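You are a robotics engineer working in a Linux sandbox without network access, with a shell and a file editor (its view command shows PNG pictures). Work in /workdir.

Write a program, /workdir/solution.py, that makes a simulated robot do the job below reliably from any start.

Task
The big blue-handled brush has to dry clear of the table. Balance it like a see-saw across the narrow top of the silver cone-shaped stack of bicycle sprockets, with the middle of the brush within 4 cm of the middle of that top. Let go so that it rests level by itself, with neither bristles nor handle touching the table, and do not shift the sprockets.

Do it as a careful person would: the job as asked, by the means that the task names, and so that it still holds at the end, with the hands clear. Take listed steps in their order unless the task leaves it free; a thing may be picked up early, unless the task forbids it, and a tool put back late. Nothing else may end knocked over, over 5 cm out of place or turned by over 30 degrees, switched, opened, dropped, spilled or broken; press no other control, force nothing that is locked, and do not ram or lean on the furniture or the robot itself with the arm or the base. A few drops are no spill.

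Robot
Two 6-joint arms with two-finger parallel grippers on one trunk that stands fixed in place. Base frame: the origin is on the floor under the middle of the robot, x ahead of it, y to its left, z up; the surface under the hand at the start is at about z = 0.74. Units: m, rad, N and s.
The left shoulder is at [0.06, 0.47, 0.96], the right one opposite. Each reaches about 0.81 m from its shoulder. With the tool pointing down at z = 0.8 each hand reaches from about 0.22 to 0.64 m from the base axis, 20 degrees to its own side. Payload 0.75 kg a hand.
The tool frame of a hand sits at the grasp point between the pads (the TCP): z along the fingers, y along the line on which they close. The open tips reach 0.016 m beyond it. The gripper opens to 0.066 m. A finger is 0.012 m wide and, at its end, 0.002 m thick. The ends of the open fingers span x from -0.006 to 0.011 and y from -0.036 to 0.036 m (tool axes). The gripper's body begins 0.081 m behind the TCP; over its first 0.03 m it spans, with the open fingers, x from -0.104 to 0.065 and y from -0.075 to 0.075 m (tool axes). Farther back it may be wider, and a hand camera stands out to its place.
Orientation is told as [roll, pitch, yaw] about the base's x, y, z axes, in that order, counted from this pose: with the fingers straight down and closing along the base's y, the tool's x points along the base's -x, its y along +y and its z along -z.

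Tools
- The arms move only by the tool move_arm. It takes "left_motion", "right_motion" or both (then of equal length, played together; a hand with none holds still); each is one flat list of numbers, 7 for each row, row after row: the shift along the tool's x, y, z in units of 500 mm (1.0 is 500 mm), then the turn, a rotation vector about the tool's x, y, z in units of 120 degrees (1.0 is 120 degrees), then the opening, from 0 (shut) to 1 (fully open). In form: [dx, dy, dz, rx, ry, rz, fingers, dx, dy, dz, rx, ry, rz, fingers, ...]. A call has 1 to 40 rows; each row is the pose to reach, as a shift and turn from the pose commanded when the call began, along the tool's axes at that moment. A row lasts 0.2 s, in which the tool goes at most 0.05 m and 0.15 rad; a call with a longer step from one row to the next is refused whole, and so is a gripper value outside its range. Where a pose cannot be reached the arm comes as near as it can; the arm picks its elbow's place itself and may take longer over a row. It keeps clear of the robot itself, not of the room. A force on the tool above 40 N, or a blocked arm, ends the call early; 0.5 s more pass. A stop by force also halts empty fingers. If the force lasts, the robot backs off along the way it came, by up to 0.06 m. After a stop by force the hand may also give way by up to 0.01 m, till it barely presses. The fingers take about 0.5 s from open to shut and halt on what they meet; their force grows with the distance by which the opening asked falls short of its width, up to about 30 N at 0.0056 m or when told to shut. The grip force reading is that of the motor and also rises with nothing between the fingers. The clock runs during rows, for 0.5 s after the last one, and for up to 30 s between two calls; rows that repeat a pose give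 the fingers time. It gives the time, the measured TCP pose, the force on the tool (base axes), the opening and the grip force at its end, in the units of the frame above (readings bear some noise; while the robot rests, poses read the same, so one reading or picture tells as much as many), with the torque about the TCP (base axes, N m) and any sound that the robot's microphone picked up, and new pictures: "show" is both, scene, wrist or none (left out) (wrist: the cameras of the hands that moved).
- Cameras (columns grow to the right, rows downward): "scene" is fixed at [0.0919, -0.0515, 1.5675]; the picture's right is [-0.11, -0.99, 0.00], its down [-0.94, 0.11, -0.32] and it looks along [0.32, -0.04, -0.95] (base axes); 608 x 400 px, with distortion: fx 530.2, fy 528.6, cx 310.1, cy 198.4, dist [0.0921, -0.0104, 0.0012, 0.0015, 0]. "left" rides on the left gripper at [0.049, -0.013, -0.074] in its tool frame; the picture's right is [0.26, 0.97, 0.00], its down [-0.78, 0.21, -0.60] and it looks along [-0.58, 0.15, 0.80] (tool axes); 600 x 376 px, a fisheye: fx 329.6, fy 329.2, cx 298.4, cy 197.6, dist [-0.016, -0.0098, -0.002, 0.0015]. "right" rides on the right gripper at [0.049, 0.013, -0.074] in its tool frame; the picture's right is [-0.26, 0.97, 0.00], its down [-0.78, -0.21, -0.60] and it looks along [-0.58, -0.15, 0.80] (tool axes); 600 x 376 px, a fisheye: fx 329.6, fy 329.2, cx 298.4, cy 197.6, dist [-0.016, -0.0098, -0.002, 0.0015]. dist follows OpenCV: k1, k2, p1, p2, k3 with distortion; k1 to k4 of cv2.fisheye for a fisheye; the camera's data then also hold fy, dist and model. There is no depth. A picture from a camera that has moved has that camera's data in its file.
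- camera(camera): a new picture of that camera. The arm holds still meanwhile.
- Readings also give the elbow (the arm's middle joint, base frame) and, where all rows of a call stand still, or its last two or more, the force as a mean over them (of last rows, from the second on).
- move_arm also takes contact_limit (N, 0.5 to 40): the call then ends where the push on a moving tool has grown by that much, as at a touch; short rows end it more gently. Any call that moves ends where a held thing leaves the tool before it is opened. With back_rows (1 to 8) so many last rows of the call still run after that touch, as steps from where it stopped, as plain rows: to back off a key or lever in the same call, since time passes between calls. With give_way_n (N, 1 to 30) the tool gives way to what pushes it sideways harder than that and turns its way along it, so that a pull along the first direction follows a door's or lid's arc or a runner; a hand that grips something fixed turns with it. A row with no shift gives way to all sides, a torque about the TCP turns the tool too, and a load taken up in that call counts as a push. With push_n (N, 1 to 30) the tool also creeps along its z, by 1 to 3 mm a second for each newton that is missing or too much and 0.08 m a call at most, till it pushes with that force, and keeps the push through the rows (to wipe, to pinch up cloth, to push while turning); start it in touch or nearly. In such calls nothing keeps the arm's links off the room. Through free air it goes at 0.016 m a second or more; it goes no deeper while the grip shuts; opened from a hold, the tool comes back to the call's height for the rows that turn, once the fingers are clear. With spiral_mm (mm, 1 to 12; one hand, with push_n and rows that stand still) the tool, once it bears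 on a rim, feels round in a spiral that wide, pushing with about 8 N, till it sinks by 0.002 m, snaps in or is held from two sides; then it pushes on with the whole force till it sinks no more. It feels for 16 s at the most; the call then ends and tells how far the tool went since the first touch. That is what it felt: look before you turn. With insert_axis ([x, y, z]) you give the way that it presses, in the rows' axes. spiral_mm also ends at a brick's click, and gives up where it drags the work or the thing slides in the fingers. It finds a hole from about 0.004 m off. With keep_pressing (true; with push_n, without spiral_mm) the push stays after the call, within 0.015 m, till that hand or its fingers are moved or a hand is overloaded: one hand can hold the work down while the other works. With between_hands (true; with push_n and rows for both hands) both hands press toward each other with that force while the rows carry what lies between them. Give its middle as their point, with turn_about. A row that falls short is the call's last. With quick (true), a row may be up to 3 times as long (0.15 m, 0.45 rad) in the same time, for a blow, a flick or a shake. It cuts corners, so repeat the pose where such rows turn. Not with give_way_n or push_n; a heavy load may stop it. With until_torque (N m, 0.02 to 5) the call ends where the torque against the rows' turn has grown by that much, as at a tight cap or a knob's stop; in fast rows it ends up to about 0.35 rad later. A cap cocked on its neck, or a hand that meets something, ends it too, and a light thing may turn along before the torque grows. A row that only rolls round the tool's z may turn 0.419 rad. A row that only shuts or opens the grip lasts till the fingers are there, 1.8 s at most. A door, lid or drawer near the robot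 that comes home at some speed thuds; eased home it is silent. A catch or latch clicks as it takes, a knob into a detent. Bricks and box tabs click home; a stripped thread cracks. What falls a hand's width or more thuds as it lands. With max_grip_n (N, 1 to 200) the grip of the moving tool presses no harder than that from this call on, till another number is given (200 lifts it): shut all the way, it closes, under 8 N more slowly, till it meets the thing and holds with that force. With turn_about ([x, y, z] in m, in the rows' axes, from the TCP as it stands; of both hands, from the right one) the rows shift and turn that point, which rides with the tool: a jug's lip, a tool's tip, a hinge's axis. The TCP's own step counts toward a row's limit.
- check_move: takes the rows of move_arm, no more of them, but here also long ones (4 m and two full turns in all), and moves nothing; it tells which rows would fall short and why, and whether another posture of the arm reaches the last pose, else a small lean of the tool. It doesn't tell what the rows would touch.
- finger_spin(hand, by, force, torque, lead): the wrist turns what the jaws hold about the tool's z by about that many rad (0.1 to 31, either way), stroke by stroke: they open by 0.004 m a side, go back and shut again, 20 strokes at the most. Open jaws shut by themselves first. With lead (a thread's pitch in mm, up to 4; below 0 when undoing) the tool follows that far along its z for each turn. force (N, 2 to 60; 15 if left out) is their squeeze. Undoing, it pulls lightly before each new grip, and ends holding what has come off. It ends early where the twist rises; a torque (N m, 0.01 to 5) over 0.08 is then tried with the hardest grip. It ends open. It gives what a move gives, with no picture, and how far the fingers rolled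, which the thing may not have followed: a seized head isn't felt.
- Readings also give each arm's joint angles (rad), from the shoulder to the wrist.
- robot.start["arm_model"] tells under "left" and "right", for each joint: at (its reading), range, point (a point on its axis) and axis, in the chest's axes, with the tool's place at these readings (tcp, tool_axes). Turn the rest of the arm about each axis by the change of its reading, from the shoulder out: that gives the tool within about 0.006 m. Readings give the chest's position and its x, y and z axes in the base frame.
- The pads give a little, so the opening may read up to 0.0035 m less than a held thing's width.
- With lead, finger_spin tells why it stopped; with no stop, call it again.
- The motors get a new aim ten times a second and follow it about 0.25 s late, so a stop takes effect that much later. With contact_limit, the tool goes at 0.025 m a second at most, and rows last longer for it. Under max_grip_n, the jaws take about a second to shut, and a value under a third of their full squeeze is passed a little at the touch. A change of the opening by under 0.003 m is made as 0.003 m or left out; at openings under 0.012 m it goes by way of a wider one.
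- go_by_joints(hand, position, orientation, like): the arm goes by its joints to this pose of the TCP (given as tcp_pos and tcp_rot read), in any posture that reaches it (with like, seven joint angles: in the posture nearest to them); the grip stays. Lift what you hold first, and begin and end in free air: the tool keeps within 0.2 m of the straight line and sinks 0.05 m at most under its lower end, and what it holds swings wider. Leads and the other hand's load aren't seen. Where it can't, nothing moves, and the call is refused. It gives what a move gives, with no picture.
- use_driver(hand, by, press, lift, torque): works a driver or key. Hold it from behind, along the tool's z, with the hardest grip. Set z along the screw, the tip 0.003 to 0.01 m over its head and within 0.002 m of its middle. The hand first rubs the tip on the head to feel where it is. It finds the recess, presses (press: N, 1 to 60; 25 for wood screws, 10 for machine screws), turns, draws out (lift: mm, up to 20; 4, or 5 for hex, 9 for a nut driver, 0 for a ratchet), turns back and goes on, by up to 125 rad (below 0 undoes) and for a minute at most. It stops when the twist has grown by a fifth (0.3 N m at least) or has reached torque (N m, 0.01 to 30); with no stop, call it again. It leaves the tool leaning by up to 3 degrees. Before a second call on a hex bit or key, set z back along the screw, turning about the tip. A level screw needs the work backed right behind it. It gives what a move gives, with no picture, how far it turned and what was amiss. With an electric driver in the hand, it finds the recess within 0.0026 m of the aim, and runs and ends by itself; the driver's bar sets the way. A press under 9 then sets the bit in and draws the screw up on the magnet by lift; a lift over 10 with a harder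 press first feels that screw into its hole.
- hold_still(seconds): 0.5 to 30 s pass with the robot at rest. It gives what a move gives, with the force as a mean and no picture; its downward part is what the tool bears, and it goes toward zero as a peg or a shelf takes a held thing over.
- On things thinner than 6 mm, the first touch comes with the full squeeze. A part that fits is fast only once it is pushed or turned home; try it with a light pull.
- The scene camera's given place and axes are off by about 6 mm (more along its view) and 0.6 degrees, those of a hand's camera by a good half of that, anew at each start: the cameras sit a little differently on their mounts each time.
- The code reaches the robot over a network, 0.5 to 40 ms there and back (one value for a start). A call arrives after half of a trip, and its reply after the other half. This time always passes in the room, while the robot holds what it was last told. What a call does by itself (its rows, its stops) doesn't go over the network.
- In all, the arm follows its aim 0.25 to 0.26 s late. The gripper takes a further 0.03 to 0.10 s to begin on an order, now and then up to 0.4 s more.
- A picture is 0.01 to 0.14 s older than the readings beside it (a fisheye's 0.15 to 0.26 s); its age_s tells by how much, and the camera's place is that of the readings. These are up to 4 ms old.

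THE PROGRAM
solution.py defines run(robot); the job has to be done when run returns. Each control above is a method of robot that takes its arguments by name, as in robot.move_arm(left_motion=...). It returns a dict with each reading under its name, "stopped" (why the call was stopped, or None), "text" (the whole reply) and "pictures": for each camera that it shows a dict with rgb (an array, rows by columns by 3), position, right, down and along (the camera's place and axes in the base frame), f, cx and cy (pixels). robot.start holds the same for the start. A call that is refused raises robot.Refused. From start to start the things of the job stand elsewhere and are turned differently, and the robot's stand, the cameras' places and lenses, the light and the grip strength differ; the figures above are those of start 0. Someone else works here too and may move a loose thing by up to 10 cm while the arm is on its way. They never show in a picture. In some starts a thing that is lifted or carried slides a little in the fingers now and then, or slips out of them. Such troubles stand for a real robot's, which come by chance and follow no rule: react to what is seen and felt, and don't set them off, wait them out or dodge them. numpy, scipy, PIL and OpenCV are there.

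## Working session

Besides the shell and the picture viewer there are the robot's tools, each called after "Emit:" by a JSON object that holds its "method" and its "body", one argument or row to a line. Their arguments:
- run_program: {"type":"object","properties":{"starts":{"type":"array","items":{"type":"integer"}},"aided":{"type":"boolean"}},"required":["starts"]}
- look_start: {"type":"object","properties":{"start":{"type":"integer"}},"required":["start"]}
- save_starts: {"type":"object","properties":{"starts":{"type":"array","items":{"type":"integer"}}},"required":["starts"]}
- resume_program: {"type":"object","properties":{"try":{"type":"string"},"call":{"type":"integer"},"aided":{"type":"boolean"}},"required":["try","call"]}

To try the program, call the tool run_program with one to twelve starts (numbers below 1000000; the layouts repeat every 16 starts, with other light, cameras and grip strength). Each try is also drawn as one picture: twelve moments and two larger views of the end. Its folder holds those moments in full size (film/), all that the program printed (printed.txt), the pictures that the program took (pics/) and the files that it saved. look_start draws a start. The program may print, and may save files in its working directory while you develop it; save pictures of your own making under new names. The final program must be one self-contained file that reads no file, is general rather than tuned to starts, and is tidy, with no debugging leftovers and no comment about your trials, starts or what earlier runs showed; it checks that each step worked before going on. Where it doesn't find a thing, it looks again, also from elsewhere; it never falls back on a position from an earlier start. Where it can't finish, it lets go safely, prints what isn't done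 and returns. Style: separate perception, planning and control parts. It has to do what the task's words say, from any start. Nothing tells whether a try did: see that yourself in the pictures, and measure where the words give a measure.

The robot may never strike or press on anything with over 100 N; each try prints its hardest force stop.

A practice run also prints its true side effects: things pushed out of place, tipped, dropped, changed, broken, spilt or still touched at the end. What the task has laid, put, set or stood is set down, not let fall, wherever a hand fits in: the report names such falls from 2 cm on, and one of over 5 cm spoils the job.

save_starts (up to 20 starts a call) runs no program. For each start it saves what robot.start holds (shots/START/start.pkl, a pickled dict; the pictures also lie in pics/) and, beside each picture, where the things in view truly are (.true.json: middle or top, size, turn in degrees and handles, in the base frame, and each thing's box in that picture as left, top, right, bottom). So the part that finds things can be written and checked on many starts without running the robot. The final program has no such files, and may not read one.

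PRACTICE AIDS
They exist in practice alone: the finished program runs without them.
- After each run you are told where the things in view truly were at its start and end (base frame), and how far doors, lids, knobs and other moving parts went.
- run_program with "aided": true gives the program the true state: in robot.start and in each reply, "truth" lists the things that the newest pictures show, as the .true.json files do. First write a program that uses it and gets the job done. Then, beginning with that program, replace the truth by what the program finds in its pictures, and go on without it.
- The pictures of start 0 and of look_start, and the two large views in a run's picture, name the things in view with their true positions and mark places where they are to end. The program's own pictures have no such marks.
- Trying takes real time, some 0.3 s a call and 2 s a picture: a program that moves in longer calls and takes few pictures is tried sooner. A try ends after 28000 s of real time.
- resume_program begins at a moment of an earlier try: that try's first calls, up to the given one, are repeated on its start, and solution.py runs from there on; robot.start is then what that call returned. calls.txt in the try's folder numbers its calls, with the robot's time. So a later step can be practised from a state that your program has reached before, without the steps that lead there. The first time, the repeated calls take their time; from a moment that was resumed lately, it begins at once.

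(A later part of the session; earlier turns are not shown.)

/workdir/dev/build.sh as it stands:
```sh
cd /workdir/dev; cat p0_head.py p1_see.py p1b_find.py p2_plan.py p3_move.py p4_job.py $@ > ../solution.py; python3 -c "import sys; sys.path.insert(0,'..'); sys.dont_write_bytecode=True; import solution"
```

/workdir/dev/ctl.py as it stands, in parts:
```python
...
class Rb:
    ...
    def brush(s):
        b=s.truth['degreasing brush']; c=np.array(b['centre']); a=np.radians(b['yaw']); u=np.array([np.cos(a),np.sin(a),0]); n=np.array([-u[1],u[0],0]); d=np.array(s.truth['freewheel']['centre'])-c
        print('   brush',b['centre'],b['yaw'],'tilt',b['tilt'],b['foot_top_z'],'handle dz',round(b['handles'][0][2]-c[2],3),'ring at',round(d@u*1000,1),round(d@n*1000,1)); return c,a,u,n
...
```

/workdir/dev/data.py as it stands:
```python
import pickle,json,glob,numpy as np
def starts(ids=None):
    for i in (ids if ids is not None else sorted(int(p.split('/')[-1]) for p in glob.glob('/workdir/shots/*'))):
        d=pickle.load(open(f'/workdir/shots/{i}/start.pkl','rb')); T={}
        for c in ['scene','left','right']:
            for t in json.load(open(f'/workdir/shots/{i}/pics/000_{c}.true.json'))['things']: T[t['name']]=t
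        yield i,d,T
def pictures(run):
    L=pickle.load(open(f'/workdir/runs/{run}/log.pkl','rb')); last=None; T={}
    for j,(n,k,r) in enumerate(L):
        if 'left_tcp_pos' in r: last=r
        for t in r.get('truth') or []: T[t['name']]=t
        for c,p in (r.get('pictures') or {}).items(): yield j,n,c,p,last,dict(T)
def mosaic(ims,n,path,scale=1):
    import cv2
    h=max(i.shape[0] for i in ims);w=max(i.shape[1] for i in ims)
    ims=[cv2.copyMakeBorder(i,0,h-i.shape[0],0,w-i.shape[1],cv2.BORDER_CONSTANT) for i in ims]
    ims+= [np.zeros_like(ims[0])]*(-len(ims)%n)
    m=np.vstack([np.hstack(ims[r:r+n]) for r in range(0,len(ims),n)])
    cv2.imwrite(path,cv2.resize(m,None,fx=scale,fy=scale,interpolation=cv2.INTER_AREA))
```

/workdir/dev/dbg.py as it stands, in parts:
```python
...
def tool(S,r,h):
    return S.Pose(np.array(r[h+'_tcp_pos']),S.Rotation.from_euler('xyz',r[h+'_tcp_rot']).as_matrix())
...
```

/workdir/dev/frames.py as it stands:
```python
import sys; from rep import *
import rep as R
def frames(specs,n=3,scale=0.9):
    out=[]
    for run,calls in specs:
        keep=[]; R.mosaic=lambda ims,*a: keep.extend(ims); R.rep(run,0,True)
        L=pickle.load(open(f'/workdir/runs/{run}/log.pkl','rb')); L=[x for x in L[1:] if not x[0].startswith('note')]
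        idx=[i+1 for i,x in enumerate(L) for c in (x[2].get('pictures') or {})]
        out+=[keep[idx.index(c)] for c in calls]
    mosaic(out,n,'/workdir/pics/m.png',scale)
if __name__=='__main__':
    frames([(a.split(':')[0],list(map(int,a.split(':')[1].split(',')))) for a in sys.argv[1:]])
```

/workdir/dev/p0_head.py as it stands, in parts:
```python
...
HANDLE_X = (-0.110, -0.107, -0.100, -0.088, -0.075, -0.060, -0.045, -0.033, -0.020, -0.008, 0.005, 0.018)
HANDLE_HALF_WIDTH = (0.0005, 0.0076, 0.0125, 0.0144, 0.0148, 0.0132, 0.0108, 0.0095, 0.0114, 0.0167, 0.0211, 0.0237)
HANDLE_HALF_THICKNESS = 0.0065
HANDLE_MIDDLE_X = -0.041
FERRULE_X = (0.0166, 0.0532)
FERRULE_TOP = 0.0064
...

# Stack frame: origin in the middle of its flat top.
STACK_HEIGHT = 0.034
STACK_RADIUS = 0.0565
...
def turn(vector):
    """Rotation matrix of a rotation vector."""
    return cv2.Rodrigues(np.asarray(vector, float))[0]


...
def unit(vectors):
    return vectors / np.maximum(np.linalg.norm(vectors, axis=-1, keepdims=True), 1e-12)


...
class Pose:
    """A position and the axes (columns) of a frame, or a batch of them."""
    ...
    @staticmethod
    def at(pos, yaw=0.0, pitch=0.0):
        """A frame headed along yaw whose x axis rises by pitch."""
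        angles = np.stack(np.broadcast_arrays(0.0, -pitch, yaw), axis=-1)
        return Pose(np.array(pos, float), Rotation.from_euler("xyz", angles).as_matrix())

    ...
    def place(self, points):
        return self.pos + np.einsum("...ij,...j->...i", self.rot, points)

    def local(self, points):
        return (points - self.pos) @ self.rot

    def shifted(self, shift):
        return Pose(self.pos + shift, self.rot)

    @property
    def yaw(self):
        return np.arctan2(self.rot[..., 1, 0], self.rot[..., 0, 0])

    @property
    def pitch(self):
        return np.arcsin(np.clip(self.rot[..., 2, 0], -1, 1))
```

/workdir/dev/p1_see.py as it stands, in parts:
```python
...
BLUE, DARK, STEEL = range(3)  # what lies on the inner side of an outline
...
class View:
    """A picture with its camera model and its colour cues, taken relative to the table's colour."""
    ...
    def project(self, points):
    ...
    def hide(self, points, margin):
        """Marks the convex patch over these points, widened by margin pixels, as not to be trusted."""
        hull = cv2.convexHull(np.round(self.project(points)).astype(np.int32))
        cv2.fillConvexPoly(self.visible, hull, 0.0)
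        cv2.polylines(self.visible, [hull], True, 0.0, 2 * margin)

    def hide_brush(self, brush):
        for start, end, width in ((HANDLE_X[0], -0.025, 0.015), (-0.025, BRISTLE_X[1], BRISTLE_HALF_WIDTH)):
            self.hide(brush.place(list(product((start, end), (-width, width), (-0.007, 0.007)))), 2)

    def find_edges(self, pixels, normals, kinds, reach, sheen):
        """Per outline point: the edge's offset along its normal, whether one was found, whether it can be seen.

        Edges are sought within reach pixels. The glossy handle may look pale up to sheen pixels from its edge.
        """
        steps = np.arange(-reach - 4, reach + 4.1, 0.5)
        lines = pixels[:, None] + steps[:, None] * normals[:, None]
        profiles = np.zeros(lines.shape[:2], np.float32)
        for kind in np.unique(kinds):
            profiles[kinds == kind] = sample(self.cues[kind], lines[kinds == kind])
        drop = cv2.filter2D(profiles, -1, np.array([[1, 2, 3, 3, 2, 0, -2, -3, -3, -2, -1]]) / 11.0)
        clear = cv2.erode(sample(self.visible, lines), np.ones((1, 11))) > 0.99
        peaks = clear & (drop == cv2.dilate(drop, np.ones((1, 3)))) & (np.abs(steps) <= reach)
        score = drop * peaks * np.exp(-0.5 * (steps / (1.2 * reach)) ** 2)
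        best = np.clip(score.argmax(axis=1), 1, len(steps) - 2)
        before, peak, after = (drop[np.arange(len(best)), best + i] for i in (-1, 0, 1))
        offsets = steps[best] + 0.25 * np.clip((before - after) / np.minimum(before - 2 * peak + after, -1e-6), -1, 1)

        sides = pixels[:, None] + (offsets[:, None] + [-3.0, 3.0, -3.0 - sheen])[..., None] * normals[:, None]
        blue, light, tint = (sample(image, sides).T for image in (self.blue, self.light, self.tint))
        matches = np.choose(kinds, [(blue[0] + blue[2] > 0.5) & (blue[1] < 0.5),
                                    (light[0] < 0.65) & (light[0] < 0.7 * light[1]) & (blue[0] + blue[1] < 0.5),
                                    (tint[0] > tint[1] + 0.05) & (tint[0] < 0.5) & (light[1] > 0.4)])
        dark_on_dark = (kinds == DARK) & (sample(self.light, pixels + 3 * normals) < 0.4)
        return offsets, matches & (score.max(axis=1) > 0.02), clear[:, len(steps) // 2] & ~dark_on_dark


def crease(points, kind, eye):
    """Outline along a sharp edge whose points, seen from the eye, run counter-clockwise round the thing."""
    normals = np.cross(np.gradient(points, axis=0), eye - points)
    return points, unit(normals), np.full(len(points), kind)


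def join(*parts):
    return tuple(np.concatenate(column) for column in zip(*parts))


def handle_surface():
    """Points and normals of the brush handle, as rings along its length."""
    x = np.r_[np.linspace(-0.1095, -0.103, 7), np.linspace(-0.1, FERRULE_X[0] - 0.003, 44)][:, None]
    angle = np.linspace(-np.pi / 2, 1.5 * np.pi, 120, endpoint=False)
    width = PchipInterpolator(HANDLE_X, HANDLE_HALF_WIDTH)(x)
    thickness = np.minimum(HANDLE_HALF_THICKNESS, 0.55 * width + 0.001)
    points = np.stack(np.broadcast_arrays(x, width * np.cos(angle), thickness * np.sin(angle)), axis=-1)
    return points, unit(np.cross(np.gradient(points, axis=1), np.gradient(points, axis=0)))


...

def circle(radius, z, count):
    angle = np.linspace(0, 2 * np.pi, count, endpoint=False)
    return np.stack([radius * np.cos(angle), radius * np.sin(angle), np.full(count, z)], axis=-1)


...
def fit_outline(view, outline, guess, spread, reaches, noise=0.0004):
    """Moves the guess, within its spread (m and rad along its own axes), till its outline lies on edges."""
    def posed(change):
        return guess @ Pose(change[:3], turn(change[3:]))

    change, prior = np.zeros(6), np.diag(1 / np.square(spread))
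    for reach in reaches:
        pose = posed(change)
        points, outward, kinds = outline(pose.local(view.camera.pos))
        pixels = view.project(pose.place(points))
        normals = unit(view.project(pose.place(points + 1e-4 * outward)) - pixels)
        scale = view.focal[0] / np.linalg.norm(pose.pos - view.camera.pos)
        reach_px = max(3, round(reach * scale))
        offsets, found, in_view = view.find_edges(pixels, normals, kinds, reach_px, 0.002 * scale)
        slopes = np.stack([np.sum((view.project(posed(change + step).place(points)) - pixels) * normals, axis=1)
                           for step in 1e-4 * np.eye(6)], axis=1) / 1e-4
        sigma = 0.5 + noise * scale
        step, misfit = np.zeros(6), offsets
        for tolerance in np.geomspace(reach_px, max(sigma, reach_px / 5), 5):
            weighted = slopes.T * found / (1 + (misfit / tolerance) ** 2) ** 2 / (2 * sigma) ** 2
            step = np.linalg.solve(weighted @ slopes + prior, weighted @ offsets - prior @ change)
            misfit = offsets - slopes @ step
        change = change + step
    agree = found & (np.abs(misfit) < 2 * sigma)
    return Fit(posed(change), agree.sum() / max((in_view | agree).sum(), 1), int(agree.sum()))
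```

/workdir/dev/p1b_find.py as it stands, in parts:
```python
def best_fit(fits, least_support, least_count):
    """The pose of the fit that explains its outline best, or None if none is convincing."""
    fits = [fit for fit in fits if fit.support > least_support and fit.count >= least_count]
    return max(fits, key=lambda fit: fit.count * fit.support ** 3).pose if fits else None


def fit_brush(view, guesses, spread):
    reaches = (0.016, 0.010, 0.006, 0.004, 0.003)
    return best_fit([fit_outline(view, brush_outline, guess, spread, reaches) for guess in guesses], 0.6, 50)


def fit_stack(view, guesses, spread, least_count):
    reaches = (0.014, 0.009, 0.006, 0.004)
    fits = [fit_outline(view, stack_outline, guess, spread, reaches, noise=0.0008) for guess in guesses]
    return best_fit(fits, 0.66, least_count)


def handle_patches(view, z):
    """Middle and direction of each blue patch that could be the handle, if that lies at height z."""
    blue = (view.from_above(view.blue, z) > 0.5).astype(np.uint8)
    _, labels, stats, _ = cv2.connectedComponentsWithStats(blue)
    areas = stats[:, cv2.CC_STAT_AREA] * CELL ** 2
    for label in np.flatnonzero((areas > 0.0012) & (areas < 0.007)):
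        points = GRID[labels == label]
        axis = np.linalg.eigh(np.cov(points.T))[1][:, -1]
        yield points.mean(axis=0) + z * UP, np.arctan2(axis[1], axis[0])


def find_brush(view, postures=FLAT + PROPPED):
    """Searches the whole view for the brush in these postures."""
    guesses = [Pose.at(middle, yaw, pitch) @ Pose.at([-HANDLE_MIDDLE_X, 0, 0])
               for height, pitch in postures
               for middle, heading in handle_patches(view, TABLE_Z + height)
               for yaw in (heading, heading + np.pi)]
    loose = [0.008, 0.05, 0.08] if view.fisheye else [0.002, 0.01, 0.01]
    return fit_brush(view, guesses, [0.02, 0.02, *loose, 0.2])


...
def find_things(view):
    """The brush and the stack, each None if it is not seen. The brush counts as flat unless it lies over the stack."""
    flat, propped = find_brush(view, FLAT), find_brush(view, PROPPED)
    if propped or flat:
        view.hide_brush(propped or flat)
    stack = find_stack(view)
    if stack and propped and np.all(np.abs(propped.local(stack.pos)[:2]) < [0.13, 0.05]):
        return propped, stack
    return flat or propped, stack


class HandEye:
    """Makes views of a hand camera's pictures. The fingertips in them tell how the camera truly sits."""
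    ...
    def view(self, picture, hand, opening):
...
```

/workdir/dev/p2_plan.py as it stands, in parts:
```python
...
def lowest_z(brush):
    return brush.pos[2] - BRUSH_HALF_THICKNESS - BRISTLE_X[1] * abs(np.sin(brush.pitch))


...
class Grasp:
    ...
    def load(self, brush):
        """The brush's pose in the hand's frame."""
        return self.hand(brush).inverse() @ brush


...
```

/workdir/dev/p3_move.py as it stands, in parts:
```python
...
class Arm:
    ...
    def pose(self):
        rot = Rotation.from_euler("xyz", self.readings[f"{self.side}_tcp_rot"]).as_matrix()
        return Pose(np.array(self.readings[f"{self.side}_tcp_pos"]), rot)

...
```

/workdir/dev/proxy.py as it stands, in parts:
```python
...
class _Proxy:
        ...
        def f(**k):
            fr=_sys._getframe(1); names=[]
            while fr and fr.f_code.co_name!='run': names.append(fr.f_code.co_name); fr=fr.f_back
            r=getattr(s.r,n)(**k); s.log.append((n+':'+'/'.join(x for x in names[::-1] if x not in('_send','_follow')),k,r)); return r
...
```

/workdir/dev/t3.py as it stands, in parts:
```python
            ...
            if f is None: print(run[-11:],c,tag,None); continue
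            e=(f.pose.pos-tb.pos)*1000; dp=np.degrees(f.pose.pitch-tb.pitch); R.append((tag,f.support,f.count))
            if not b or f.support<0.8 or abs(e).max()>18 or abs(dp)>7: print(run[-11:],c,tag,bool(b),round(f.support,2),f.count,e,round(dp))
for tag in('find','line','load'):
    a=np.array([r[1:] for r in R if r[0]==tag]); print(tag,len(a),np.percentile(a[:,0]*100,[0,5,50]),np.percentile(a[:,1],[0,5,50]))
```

```bash
cd /workdir/dev; python3 rep.py 2 012_start23 2>/dev/null| sed -n '/^ 35/,$p' | head -42 | cut -c1-190; python3 frames.py 012_start8:20,28 012_start14:87 >/dev/null; cp ../pics/m.png ../pics/m1.png
```

```text
 35 survey                 brush ok 0.94 161 pitch 0 err [2.  6.6 2.1] true z 0.748 p 0
 35 survey                 brush ok 0.95 163 pitch -0 err [-3.1  5.1 32. ] true z 0.748 p 0
 35 survey                 stack ok 1.00 120 rel [145.4 102.   -4.9] z 0.775 true [140.8 104.5  26. ]
36   advance/inspect/travel/_mv/move 61.1 [-4.5  2.7 -4.5] z 0.8673 F [-10.9, 19.1, -0.1] w 0.0659
 37 inspect                brush ok 1.00 172 pitch 1 hand@[-53.9   4.1  98.1] err [-0.2  7.4  6.7] true z 0.748 p 0
 37 inspect                stack ok 0.79  42 rel [145.5 104.9  17.9] z 0.776 true [140.8 104.5  26. ]
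 GRASP left (0.03, 1, 0.0) [ 0.  -3.3  5.8] 52
38   advance/_pk/pick/travel/_mv/move 63.4 [ 3.3 -2.6 -0.6] z 0.8394 F [9.0, -14.6, -2.5] w 0.0659
39   advance/_pk/pick/_line_up/reach/_mv/move 64.8 [ 1.   1.6 -2.4] z 0.7908 F [3.3, -4.2, 5.5] w 0.0659
40   advance/_pk/pick/_line_up/reach/_mv/move 65.5 [-1.   0.6 -3.3] z 0.7899 F [12.4, -16.8, -6.9] w 0.0659
41   advance/_pk/pick/_line_up/reach/_mv/move 66.3 [-1.3 -0.7  1. ] z 0.7942 F [5.7, -10.3, -7.3] w 0.0659
 42 _pk/pick/_line_up      brush ok 0.99  92 pitch 1 hand@[28.7  3.1 24.3] err [2.2 6.4 5.7] true z 0.748 p 0
43   advance/_pk/pick/_line_up/reach/_mv/move 68.2 [0.1 0.3 0.4] z 0.7646 F [-11.2, 15.6, 4.5] w 0.0659
 44 _pk/pick/_line_up      brush ok 0.99  92 pitch 1 hand@[30.6  0.7 -5.5] err [3.1 5.3 5. ] true z 0.748 p 0
45   advance/_pk/pick/grip 71.0 [ 0.8 -0.5  0.1] z 0.7643 F [-5.6, 8.4, 4.4] w 0.05
 46 _pk/pick/_check_load   brush ok 1.00  95 pitch 2 hand@[30.6 -0.1 -5. ] err [2.6 5.2 4.2] true z 0.748 p 0
47   advance/_pk/pick/travel/_mv/move 73.3 [-0.3  1.9 -2.5] z 0.8214 F [-0.5, 2.9, -10.2] w 0.05
48   advance/_pk/pick/travel/_mv/move 74.1 [-0.9  0.  -0.7] z 0.8232 F [-1.0, 2.4, -9.7] w 0.05
 49 _pk/pick/_check_load   brush ok 1.00  94 pitch 0 hand@[30.5  0.1 -5.9] err [2.9 5.5 4.6] true z 0.809 p 0
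50 STOP move_arm:advance/balance/travel/_mv/move stopped in row 15 (left hand): the held thing left the tool; the commanded pose is now the measured one
50   advance/balance/travel/_mv/move 78.9 [ 14.8 -21.6   3.1] z 0.8217 F [-1.7, 1.7, 0.9] w 0.0
51   survey/step_aside/grip 80.3 [ 14.8 -21.6   3.1] z 0.8217 F [-0.8, 0.2, -0.1] w 0.0
52   survey/step_aside/travel/_mv/move 81.2 [-1.2  2.6 -3.5] z 0.8365 F [-1.8, 0.2, -9.5] w 0.0
53   survey/step_aside/travel/grip 83.4 [-1.7  2.5 -3. ] z 0.837 F [0.0, -0.7, -0.5] w 0.0659
54   survey/step_aside/travel/_mv/move 86.1 [-2.1 -0.5  1.3] z 0.9313 F [-0.4, 0.1, -10.4] w 0.0659
 55 survey                 brush NO 0.25  43 pitch 0 err [ 10.8  19.2 -15. ] true z 0.764 p 6
 55 survey                 brush NO 
 55 survey                 stack ok 0.95 114 rel [20.7 62.2 25.8] z 0.775 true [22.  75.   7.6]
56   survey/search/travel/_mv/move 88.9 [ 3.3  0.9 -1.5] z 0.9652 F [-12.5, 11.4, -3.4] w 0.0659
 57 survey/search          brush NO 
 57 survey/search          brush NO 
 57 survey/search          stack ok 0.97 116 rel [ 9.6 66.2 34.3] z 0.783 true [22.  75.   7.6]
58   survey/search/travel/_mv/move 91.1 [-1.6  0.1 -1. ] z 0.9657 F [-12.9, 18.4, -7.0] w 0.0659
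 59 survey/search          brush NO 
 59 survey/search          brush NO 
 59 survey/search          stack ok 0.90  94 rel [12.9 65.6 36.8] z 0.786 true [22.  75.   7.6]
60   survey/search/travel/_mv/move 94.0 [ 1.9 -1.7  3.7] z 0.9704 F [13.3, -7.9, 2.1] w 0.0659
 61 survey/search          brush NO 
 61 survey/search          brush NO 
 61 survey/search          stack ok 0.93  98 rel [ 7.3 64.  30.1] z 0.779 true [22.  75.   7.6]
62   survey/search/travel/_mv/move 97.5 [-0.2  1.4 -0.8] z 0.9659 F [-10.8, 21.3, -6.3] w 0.0659
 63 survey/search          brush NO 0.55  51 pitch 1 hand@[ -54.4 -138.5  206.6] err [ -1.5  29.8 -20. ] true z 0.764 p 6
```

```bash
cd /workdir/dev; python3 frames.py 012_start8:20,28 012_start14:87 012_start23:49,55,57,59,63 012_start14:118 >/dev/null; python3 - <<'E'
import pickle
L=pickle.load(open('/workdir/runs/012_start23/log.pkl','rb'))
print([t for t in [x for x in L if x[2].get('truth')][-1][2]['truth'] if 'degreas' in t['name']])
E
```

```text
[{'name': 'degreasing brush', 'centre': [0.281, 0.115, 0.764], 'size': [0.22, 0.051, 0.017], 'yaw': 0.0, 'tilt': 89, 'foot_top_z': [0.727, 0.801], 'handles': [[0.217, 0.114, 0.757]]}]
```

View /workdir/pics/m.png

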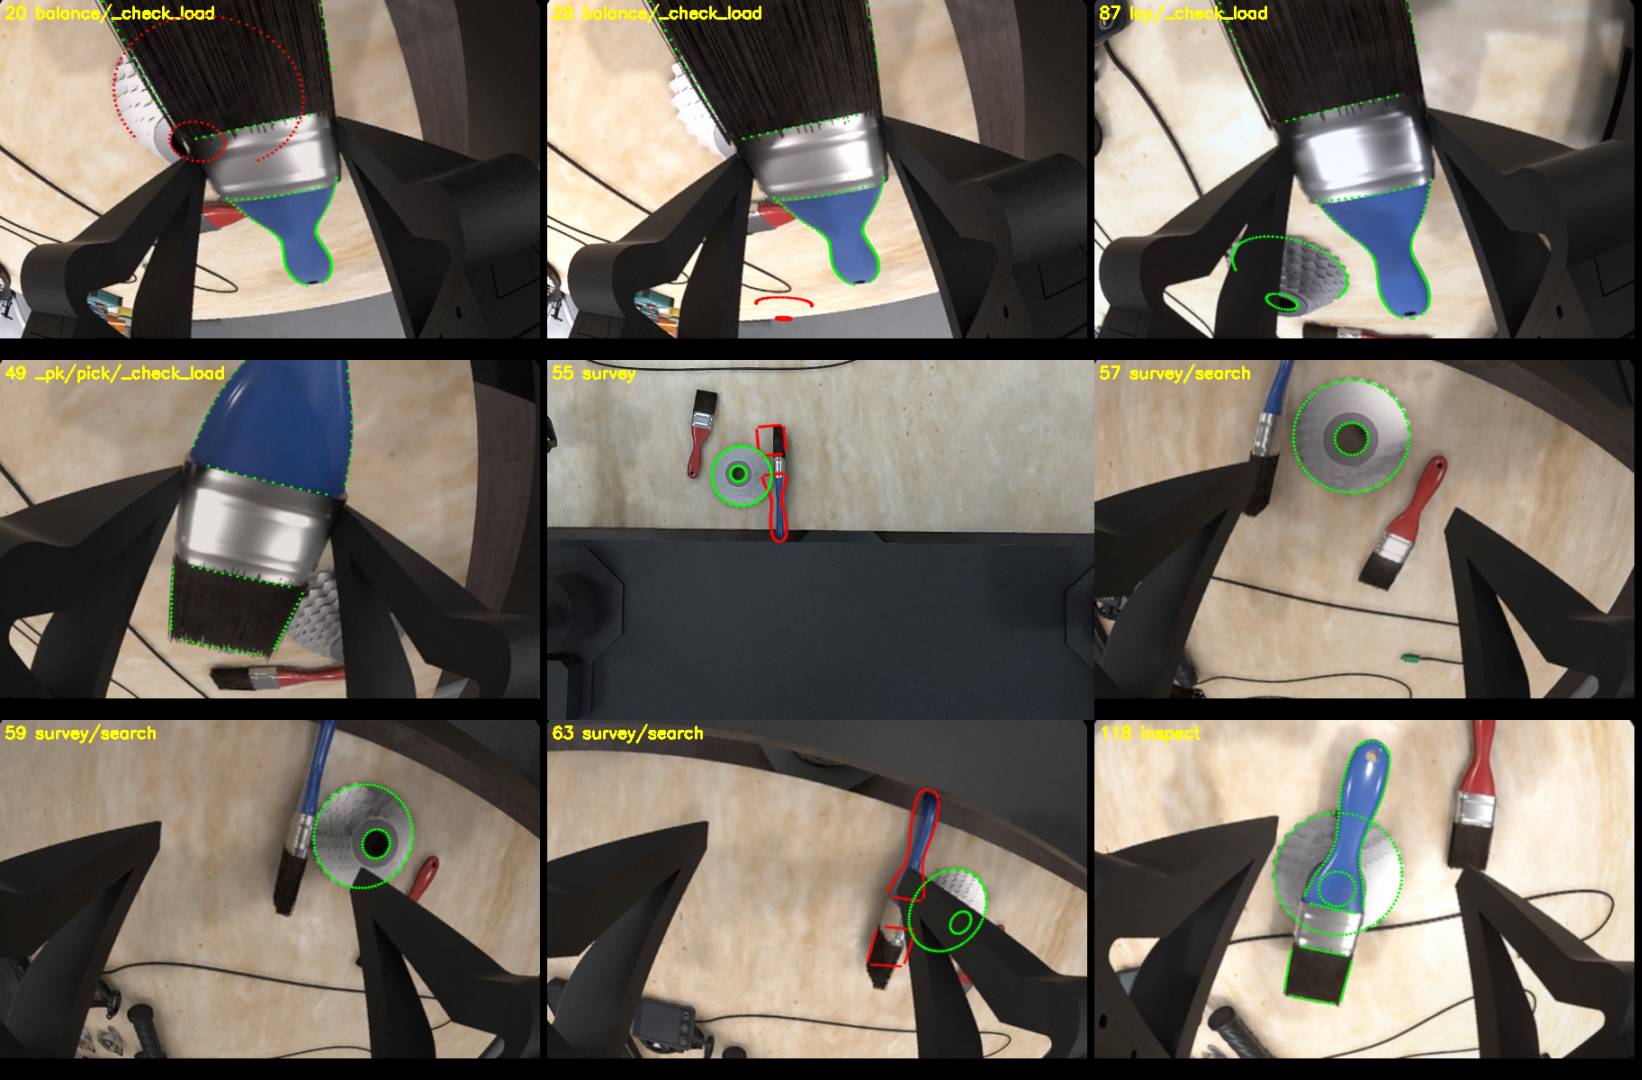

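```bash
cd /workdir/dev; python3 - <<'E'
import pickle
L=pickle.load(open('/workdir/runs/012_start14/log.pkl','rb')); c=0; prev=None
for j,(n,k,r) in enumerate(L):
    if n.startswith('note'): continue
    c+=j>0
    s=[{kk:v for kk,v in t.items() if kk not in('size','name','handles')} for t in r.get('truth') or [] if 'freew' in t['name']]
    if len(s)==2 and str(sorted(map(str,s)))!=prev: print(c,n[-40:],s); prev=str(sorted(map(str,s)))
E
python3 rep.py 2 012_start14 | sed -n '/^108/,$p' | cut -c1-150
```

```text
0 start [{'centre': [0.405, 0.137, 0.758], 'yaw': 3.0, 'tilt': 2, 'foot_top_z': [0.74, 0.776]}, {'centre': [0.405, 0.137, 0.753], 'moves': 'turns', 'axis': [-0.03, 0.01, 1.0], 'pivot': [0.406, 0.137, 0.74], 'now': 0.1, 'shut_open': [0.0, 360.0]}]
113 ove_arm:advance/balance/_let_go/_mv/move [{'centre': [0.405, 0.137, 0.758], 'yaw': 1.0, 'tilt': 2, 'foot_top_z': [0.74, 0.776]}, {'centre': [0.405, 0.137, 0.753], 'moves': 'turns', 'axis': [-0.03, 0.0, 1.0], 'pivot': [0.406, 0.137, 0.74], 'now': 2.4, 'shut_open': [0.0, 360.0]}]
114 move_arm:advance/balance/_let_go/grip [{'centre': [0.405, 0.137, 0.758], 'yaw': 1.0, 'tilt': 2, 'foot_top_z': [0.74, 0.776]}, {'centre': [0.405, 0.137, 0.753], 'moves': 'turns', 'axis': [-0.03, 0.0, 1.0], 'pivot': [0.406, 0.137, 0.74], 'now': 2.5, 'shut_open': [0.0, 360.0]}]
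108 balance/_check_load    brush ok 0.94  75 pitch 1 hand@[29.7 -0.9 -8.5] err [-2.   7.5  3.9] true z 0.805 p -0
108 balance/_check_load    stack ok 1.00  47 rel [  6.6  70.8 -29. ] z 0.780 true [  5.6  72.3 -29. ]
109   advance/balance/reach/_mv/move 174.3 [ 0.4 -0.9 -0.1] z 0.8152 F [12.5, -14.0, -6.9] w 0.0502
110 balance/_check_load    brush ok 0.89  86 pitch 0 hand@[29.5 -0.4 -8.9] err [-3.2  6.9  4.6] true z 0.804 p -0
110 balance/_check_load    stack ok 1.00  16 rel [  4.8   2.5 -28.8] z 0.780 true [  3.7   1.4 -28. ]
111   advance/balance/reach/_mv/move 176.1 [0.  1.2 0.9] z 0.8017 F [0.4, -1.1, 4.7] w 0.0502
112 balance/_check_load    brush ok 0.88  85 pitch -0 hand@[29.6 -0.5 -8.8] err [-2.7  7.2  4.9] true z 0.79 p -0
112 balance/_check_load    stack ok 0.94  16 rel [  6.2  -1.5 -15.3] z 0.780 true [  6.1  -1.9 -14. ]
113   advance/balance/_let_go/_mv/move 178.1 [ 1.9 -0.9  2.7] z 0.7944 F [2.3, -3.0, 8.3] w 0.0502
114   advance/balance/_let_go/grip 180.1 [ 1.9 -1.   2.7] z 0.7944 F [3.2, -2.7, -0.7] w 0.066
115   advance/balance/_let_go/_mv/move 181.6 [-2.9  1.3 -3.9] z 0.8255 F [0.1, 0.8, -8.7] w 0.066
116   advance/inspect/travel/_mv/move 182.6 [-0.5  0.6 -0.6] z 0.8394 F [0.0, 2.1, -9.0] w 0.066
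117   advance/inspect/travel/_mv/move 184.1 [ 2.8 -0.8  2.6] z 0.912 F [-12.3, 10.5, -1.6] w 0.066
118 inspect                brush ok 0.99 171 pitch 3 hand@[-44.4   0.2 111.7] err [-5.1  7.3  5.8] true z 0.782 p 4
118 inspect                stack ok 0.92  49 rel [ 5.6  0.7 -8.3] z 0.780 true [ 4.  -0.4 -6.3]
119   survey/step_aside/travel/_mv/move 187.5 [ 0.5  0.7 -1.2] z 0.9288 F [13.8, -0.5, 0.0] w 0.066
120 survey                 brush ok 0.69 116 pitch 0 err [ 17.3   0.1 -32.6] true z 0.782 p 4
120 survey                 brush ok 0.99 170 pitch 0 err [ 4.6 -8.9 -0.2] true z 0.782 p 4
120 survey                 stack ok 0.88  43 rel [ 4.7 -1.3 -7.7] z 0.774 true [ 4.  -0.4 -6.3]
```

```bash
cd /workdir/dev; mkdir -p old1; cp p*.py old1/; python3 - <<'E'
def sub(f,a,b,n=1):
    s=open(f).read(); assert s.count(a)>=1,(f,a); open(f,'w').write(s.replace(a,b))
def between(f,a,b,new):
    s=open(f).read(); i=s.index(a); j=s.index(b,i); open(f,'w').write(s[:i]+new+s[j:])
between('p0_head.py','FERRULE_X =','\n# Stack frame','''# The head's cross-sections: at the ferrule's two ends and at the bristles' tips.
HEAD_X = (0.0166, 0.0532, 0.1088)
HEAD_HALF_WIDTH = (0.0237, 0.0256, 0.0256)
HEAD_HALF_THICKNESS = (0.0064, 0.007, 0.0022)
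''')
sub('p0_head.py','''    def at(pos, yaw=0.0, pitch=0.0):
        """A frame headed along yaw whose x axis rises by pitch."""
        angles = np.stack(np.broadcast_arrays(0.0, -pitch, yaw), axis=-1)
''','''    def at(pos, yaw=0.0, pitch=0.0, roll=0.0):
        """A frame headed along yaw whose x axis rises by pitch, rolled about that axis."""
        angles = np.stack(np.broadcast_arrays(roll, -pitch, yaw), axis=-1)
''')
open('p0_head.py','a').write('''
    @property
    def roll(self):
        return np.arctan2(self.rot[..., 2, 1], self.rot[..., 2, 2])

''')
between('p1_see.py','FLAT =','CELL =','''# Postures of the brush: its handle's height over the table, its pitch and its roll.
FLAT = [(0.009, 0.0, 0.0)]
PROPPED = [(0.041, 0.0, 0.0), (0.024, 0.3, 0.0), (0.05, -0.3, 0.0)]
ROLLED = [(0.02, 0.1, np.pi / 2), (0.02, 0.1, 0.7), (0.02, 0.1, -0.7)]
LEVEL_ROLL = 0.3  # up to which the brush counts as lying on its broad side
''')
between('p1_see.py','    def hide_brush','    def find_edges','''    def hide_brush(self, brush):
        for start, end, width in ((HANDLE_X[0], -0.025, 0.015), (-0.025, HEAD_X[-1], HEAD_HALF_WIDTH[-1])):
            self.hide(brush.place(list(product((start, end), (-width, width), (-0.007, 0.007)))), 2)

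''')
between('p1_see.py','def handle_surface','def circle','''def surface(x, width, thickness, squareness, count):
    """Points and normals of rings round the x axis: ellipses at squareness 2, nearer to rectangles above."""
    angle = np.linspace(-np.pi / 2, 1.5 * np.pi, count, endpoint=False)
    across = np.stack([np.cos(angle), np.sin(angle)])
    y, z = across / np.linalg.norm(across, squareness, axis=0)
    points = np.stack(np.broadcast_arrays(np.c_[x], np.outer(width, y), np.outer(thickness, z)), axis=-1)
    return points, unit(np.cross(np.gradient(points, axis=1), np.gradient(points, axis=0)))


def brush_surfaces():
    """The handle, the bristles and the head's three cross-sections."""
    x = np.r_[np.linspace(-0.1095, -0.103, 7), np.linspace(-0.1, HEAD_X[0] - 0.003, 44)]
    width = PchipInterpolator(HANDLE_X, HANDLE_HALF_WIDTH)(x)
    handle = surface(x, width, np.minimum(HANDLE_HALF_THICKNESS, 0.55 * width + 0.001), 2, 120)
    x = np.linspace(0.062, 0.104, 14)
    bristles = surface(x, np.interp(x, HEAD_X, HEAD_HALF_WIDTH), np.interp(x, HEAD_X, HEAD_HALF_THICKNESS), 2, 120)
    return handle, bristles, surface(np.array(HEAD_X), HEAD_HALF_WIDTH, HEAD_HALF_THICKNESS, 3, 48)


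HANDLE, BRISTLES, SECTIONS = brush_surfaces()


def contour(points, normals, kind, eye):
    """Outline along which the sight from the eye grazes a smooth surface."""
    facing = np.sum(normals * (eye - points), axis=-1) > 0
    grazing = facing != np.roll(facing, 1, axis=1)
    return points[grazing], normals[grazing], np.full(grazing.sum(), kind)


def brush_outline(eye):
    """Points, outward normals and kinds of the brush's outline as seen from the eye (brush frame)."""
    parts = [contour(*HANDLE, BLUE, eye), contour(*BRISTLES, DARK, eye)]
    for ring, normals, kind, way in zip(*SECTIONS, (BLUE, DARK, DARK), (-1, 1, -1)):
        middle = np.sum(unit(ring * [0, 1, 1]) * unit(eye * [0, 1, 1]), axis=1) > 0.2
        facing = np.sum(normals * unit((eye - ring) * [0, 1, 1]), axis=1) > 0.5
        parts.append([column[(middle & facing)[::way]] for column in crease(ring[::way], kind, eye)])
    return join(*parts)


''')
between('p1b_find.py','def fit_brush','def fit_stack','''def fit_brush(view, guesses, spread):
    reaches, rolled_spread = (0.016, 0.010, 0.006, 0.004, 0.003), np.maximum(spread, [0, 0.006, 0.006, 0.3, 0.15, 0])
    fits = [fit_outline(view, brush_outline, guess, spread if abs(guess.roll) < LEVEL_ROLL else rolled_spread, reaches)
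            for guess in guesses]
    return best_fit(fits, 0.6, 50)


''')
sub('p1b_find.py','areas > 0.0012','areas > 0.0006')
sub('p1b_find.py','postures=FLAT + PROPPED','postures=FLAT + PROPPED + ROLLED')
sub('p1b_find.py','Pose.at(middle, yaw, pitch) @','Pose.at(middle, yaw, pitch, roll) @')
sub('p1b_find.py','for height, pitch in postures','for height, pitch, roll in postures')
sub('p1b_find.py','''    flat, propped = find_brush(view, FLAT), find_brush(view, PROPPED)
    if propped or flat:
        view.hide_brush(propped or flat)
''','''    flat, propped = find_brush(view, FLAT), find_brush(view, PROPPED)
    lying = flat or propped or find_brush(view, ROLLED)
    if lying:
        view.hide_brush(propped or lying)
''')
sub('p1b_find.py','return flat or propped, stack','return lying, stack')
sub('p2_plan.py','BRISTLE_X[1]','HEAD_X[-1]')
sub('t3.py',"R.append((tag,f.support,f.count))","R.append((tag,f.support,f.count,e[2],dp,np.degrees(f.pose.roll),*(tb.local(f.pose.pos)[:2]*1000)))")
sub('t3.py',"np.percentile(a[:,1],[0,5,50]))","np.percentile(a[:,1],[0,5,50]),np.median(a[:,2:],axis=0),a[a[:,0]>.8,2:].std(axis=0))")
E
python3 t3.py '00[89]_*' ; mkdir -p new1; cp p*.py new1/; cp old1/p[0-4]*.py .; sed -i 's/np.degrees(f.pose.roll)/np.degrees(np.arctan2(*f.pose.rot[2,1:]))/' t3.py; python3 t3.py '00[89]_*' | tail -3; cp new1/p[0-4]*.py .; python3 t3.py 012_start23 | tail -40 | cut -c1-100 | awk 'NR%3==0'
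```

```text
008_start20 9 line False 0.04 2 [-33.1 -30.    6.8] -2
009_start10 31 line False 0.22 21 [ 1.2 56.2 18.8] 4
009_start13 34 line False 0.02 2 [33.9 52.2 17.2] 2
/009_start2 18 load False 0.54 55 [ 0.6  3.  10.7] -39
009_start24 9 line False 0.24 33 [-48.5  47.6  10.9] 2
/009_start3 8 line False 0.0 0 [ -6.2 -98.6   5.1] 2
/009_start9 9 line False 0.15 23 [56.  46.   6.7] -5
find 46 [92.5 97.5 99. ] [103.  149.2 162. ] [ 5.2 -0.3 -0.1 -8.2 -2.9] [ 1.3  1.8 54.4  5.5  9.5]
line 95 [ 0.  23.5 92.4] [ 0. 30. 82.] [ 4.5 -0.  -0.8 -4.3 -2.3] [ 1.8  1.6 55.4  3.8  6.9]
load 57 [53.9 87.6 97.7] [55.  62.4 84. ] [ 4.3 -0.9  0.5 -2.4  1. ] [ 3.1  2.1 82.5  4.5  4.4]
find 46 [92.2 97.7 99.4] [108. 153. 170.] [ 5.1 -0.4 -1.2 -7.9 -2.9] [1.5 1.7 1.1 5.5 9.5]
line 95 [ 0.  19.6 95.7] [ 0.  29.1 91. ] [ 4.9 -0.4 -1.8 -4.3 -2.3] [1.7 1.6 1.7 3.9 6.9]
load 57 [82.8 93.2 97.9] [53.  69.8 91. ] [ 4.3 -0.6 -0.2 -2.4  1.3] [2.8 2.1 1.3 4.7 4.4]
012_start23 180 find None
012_start23 187 find None
012_start23 193 scene [-85.4   8.3  -7.1] [5.2 8.  0.8]
012_start23 201 find True 0.79 89 [ 0.2 17.3  1.6] 6
012_start23 208 find False 0.38 28 [-5.1  6.   0.1] -5
012_start23 214 find None
012_start23 220 find True 0.86 75 [-89.8  14.   -5.1] 7
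012_start23 229 find False 0.22 32 [-26.9 -14.   -4.6] 3
012_start23 235 find True 0.85 77 [-102.2  -17.9    1.1] -3
012_start23 241 find True 0.72 58 [-4.8  9.1 -4. ] 3
012_start23 249 find None
012_start23 256 find None
line 6 [ 0.  23.7 96.6] [ 0.  21.2 85.5] [ 4.4 -0.5 -2.1  7.2 -5.3] [1.1 0.9 3.1 1.4 6.1]
```

```bash
cd /workdir/dev; cat > v5.py <<'E'
from data import *; from dbg import *; import sys; from v4 import *
out=[]
for call in (55,57,59,63,201,220):
    try: v,p,_=get('012_start23',call)
    except TypeError:
        L=[x for x in pickle.load(open('/workdir/runs/012_start23/log.pkl','rb'))[1:] if not x[0].startswith('note')]; r=L[call-1][2]; (cam,p),=r['pictures'].items()
        v=S.View(p) if cam=='scene' else S.HandEye().view(p,tool(S,r,cam),0.066)
    g=S.Pose.at([0.281,0.115,0.764],0,0.11,np.pi/2)
    f=S.fit_outline(v,S.brush_outline,g,[.02,.02,.008,.3,.1,.1],(0.016,0.01,0.006,0.004,0.003)); s=f.pose; print(call,round(f.support,2),f.count,(s.pos-g.pos).round(3),np.degrees([s.roll,s.pitch]).round())
    pts,o,k=S.brush_outline(s.local(v.camera.pos)); px=v.project(s.place(pts)); n=S.unit(v.project(s.place(pts+1e-4*o))-px)
    off,ok,iv=v.find_edges(px,n,k,3,2); c=v.project(s.pos); x0,y0=int(c[0])-60,int(c[1])-110
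    im=cv2.copyMakeBorder(cv2.cvtColor(p['rgb'],cv2.COLOR_RGB2BGR),200,200,200,200,cv2.BORDER_CONSTANT)[y0+200:y0+420,x0+200:x0+320]; im=cv2.resize(im,None,fx=3,fy=3,interpolation=cv2.INTER_CUBIC)
    for u,gd,i in zip((px-[x0,y0]+.5)*3,ok,iv): cv2.circle(im,(int(u[0]),int(u[1])),1,(0,255,0) if gd else (0,0,255) if i else (255,255,0),-1)
    out.append(im)
mosaic(out,6,'/workdir/pics/m.png',0.85)
E
python3 v5.py
```

```text
55 0.79 125 [ 0.008  0.01  -0.017] [76. 12.]
57 0.63 51 [-0.005  0.006 -0.014] [99.  6.]
59 0.56 82 [ 0.004  0.017 -0.014] [76. 10.]
63 0.9 94 [ 0.003  0.017 -0.   ] [87.  5.]
201 0.78 82 [-0.003  0.01   0.012] [87.  1.]
220 0.55 80 [ 0.003  0.017 -0.012] [76. 10.]
```

View /workdir/pics/m.png

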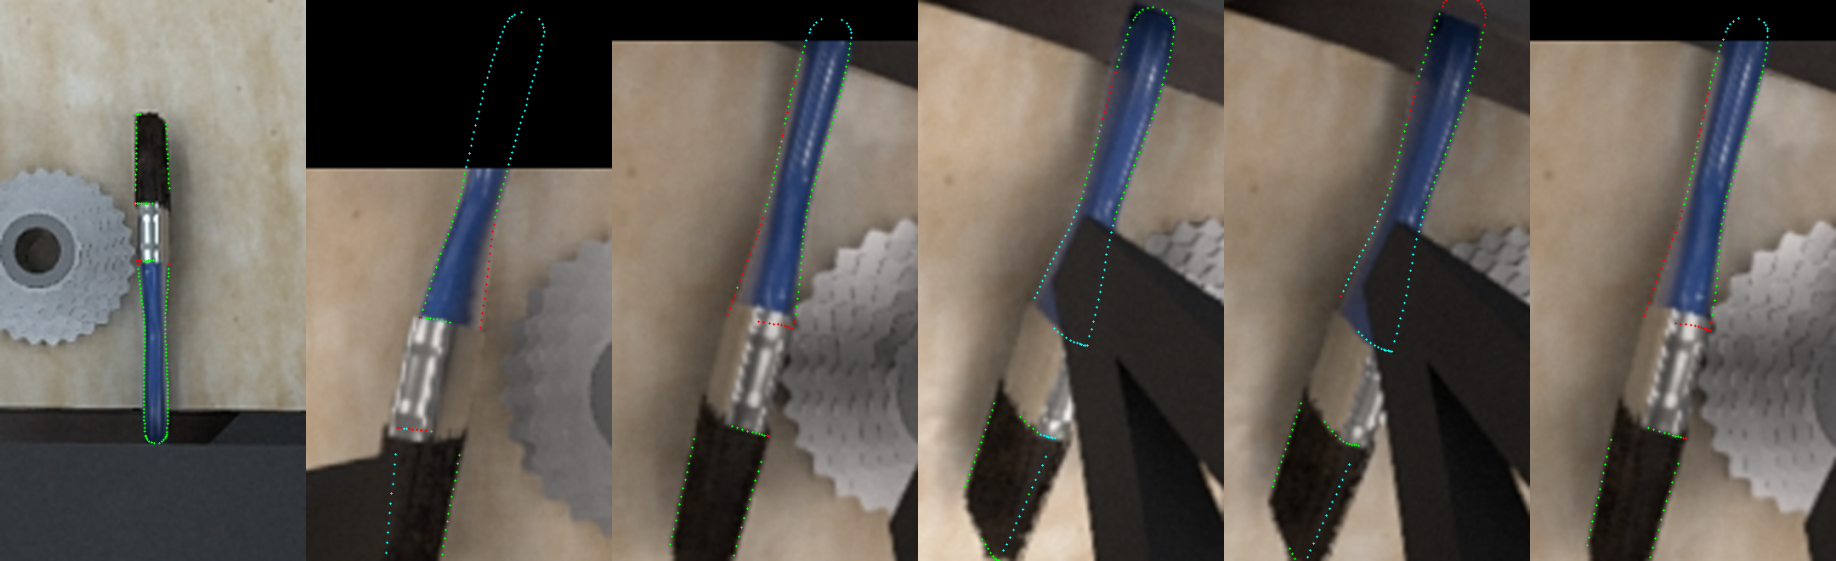

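```bash
cd /workdir/dev; python3 - <<'E'
def sub(f,a,b,n=1):
    s=open(f).read(); assert s.count(a)>=1,(f,a); open(f,'w').write(s.replace(a,b))
def between(f,a,b,new):
    s=open(f).read(); i=s.index(a); j=s.index(b,i); open(f,'w').write(s[:i]+new+s[j:])
sub('p1_see.py','''    """Moves the guess, within its spread (m and rad along its own axes), till its outline lies on edges."""
    def posed(change):
        return guess @ Pose(change[:3], turn(change[3:]))
''','''    """Moves the guess till its outline lies on edges. Its spread is in m and rad: along it, across it and upright."""
    level = Pose.at(guess.pos, guess.yaw)

    def posed(change):
        return level @ Pose(change[:3], turn(change[3:]) @ level.rot.T @ guess.rot)
''')
sub('p1_see.py','''    bristles = surface(x, np.interp(x, HEAD_X, HEAD_HALF_WIDTH), np.interp(x, HEAD_X, HEAD_HALF_THICKNESS), 2, 120)
''','''    bristles = surface(x, np.full(len(x), BW), np.linspace(BT0, BT1, len(x)), BN, 120)
''')
sub('p1_see.py','def brush_surfaces','BW,BT0,BT1,BN=0.0256,0.008,0.007,2\ndef brush_surfaces')
E
cat > cal.py <<'E'
from data import *; from dbg import *; from scipy.optimize import minimize
S=load(); np.set_printoptions(precision=4,suppress=True,linewidth=200); D=[]; rng=np.random.default_rng(0)
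for run in sorted(glob.glob('/workdir/runs/012_*')):
    L=pickle.load(open(run+'/log.pkl','rb')); eyes={s:S.HandEye() for s in('left','right')}; c=0; got=[]
    for j,(n,k,r) in enumerate(L[1:],1):
        if n.startswith('note'): continue
        c+=1
        if c>66: break
        for cam,p in (r.get('pictures') or {}).items():
            v=S.View(p) if cam=='scene' else eyes[cam].view(p,tool(S,r,cam),r[cam+'_gripper_width'])
            if run.endswith('23') and c in(55,57,59,63): D.append((v,S.Pose.at([0.283,0.125,0.768],0,0.11,np.pi/2),[.02,.02,.004,.05,.05,.1],3))
            elif cam!='scene' and L[j+1][0]=='note:fit_brush' and L[j+1][1]['ok']: got.append((v,S.Pose(*L[j+1][1]['fit'][:2]),[.005,.005,.005,.03,.04,.05],1))
    D+=[got[i] for i in rng.choice(len(got),3,replace=False)]
def ev(w,t0,t1,n):
    S.BW,S.BT0,S.BT1,S.BN=w,t0,t1,n; S.HANDLE,S.BRISTLES,S.SECTIONS=S.brush_surfaces(); out={1:[],3:[]}
    for v,g,sp,wt in D:
        f=S.fit_outline(v,S.brush_outline,g,sp,(0.008,0.004,0.003)); s=f.pose
        pts,o,k=S.contour(*S.BRISTLES,S.DARK,s.local(v.camera.pos)); px=v.project(s.place(pts)); d=v.project(s.place(pts+1e-4*o))-px; nn=S.unit(d)
        off,ok,iv=v.find_edges(px,nn,k,6,2); e=(off/np.linalg.norm(d,axis=1)*0.1)[ok]
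        if len(e): out[wt].append((f.support,np.mean(e),np.mean(np.minimum(abs(e),3))))
    return np.mean(out[1],axis=0).round(2),np.mean(out[3],axis=0).round(2)
for a in [(.0256,.007,.0025,2),(.0256,.008,.007,2),(.0256,.0085,.0085,2),(.025,.008,.007,3),(.0245,.008,.007,3),(.0245,.008,.006,4),(.024,.008,.007,4),(.025,.008,.005,3),(.025,.008,.008,2.5)]: print(a,*ev(*a))
E
python3 cal.py
```

```text
(0.0256, 0.007, 0.0025, 2) [0.97 0.18 0.37] [0.72 1.7  1.24]
(0.0256, 0.008, 0.007, 2) [0.97 0.15 0.35] [0.76 1.23 1.47]
(0.0256, 0.0085, 0.0085, 2) [0.97 0.14 0.34] [0.75 0.74 1.31]
(0.025, 0.008, 0.007, 3) [0.97 0.37 0.44] [0.77 0.32 0.9 ]
(0.0245, 0.008, 0.007, 3) [0.96 0.74 0.79] [0.77 0.38 1.01]
(0.0245, 0.008, 0.006, 4) [0.97 0.59 0.66] [0.74 0.13 0.75]
(0.024, 0.008, 0.007, 4) [0.94 0.97 1.  ] [0.77 0.09 0.71]
(0.025, 0.008, 0.005, 3) [0.97 0.41 0.49] [0.71 1.08 1.21]
(0.025, 0.008, 0.008, 2.5) [0.97 0.45 0.52] [0.76 0.44 1.18]
```

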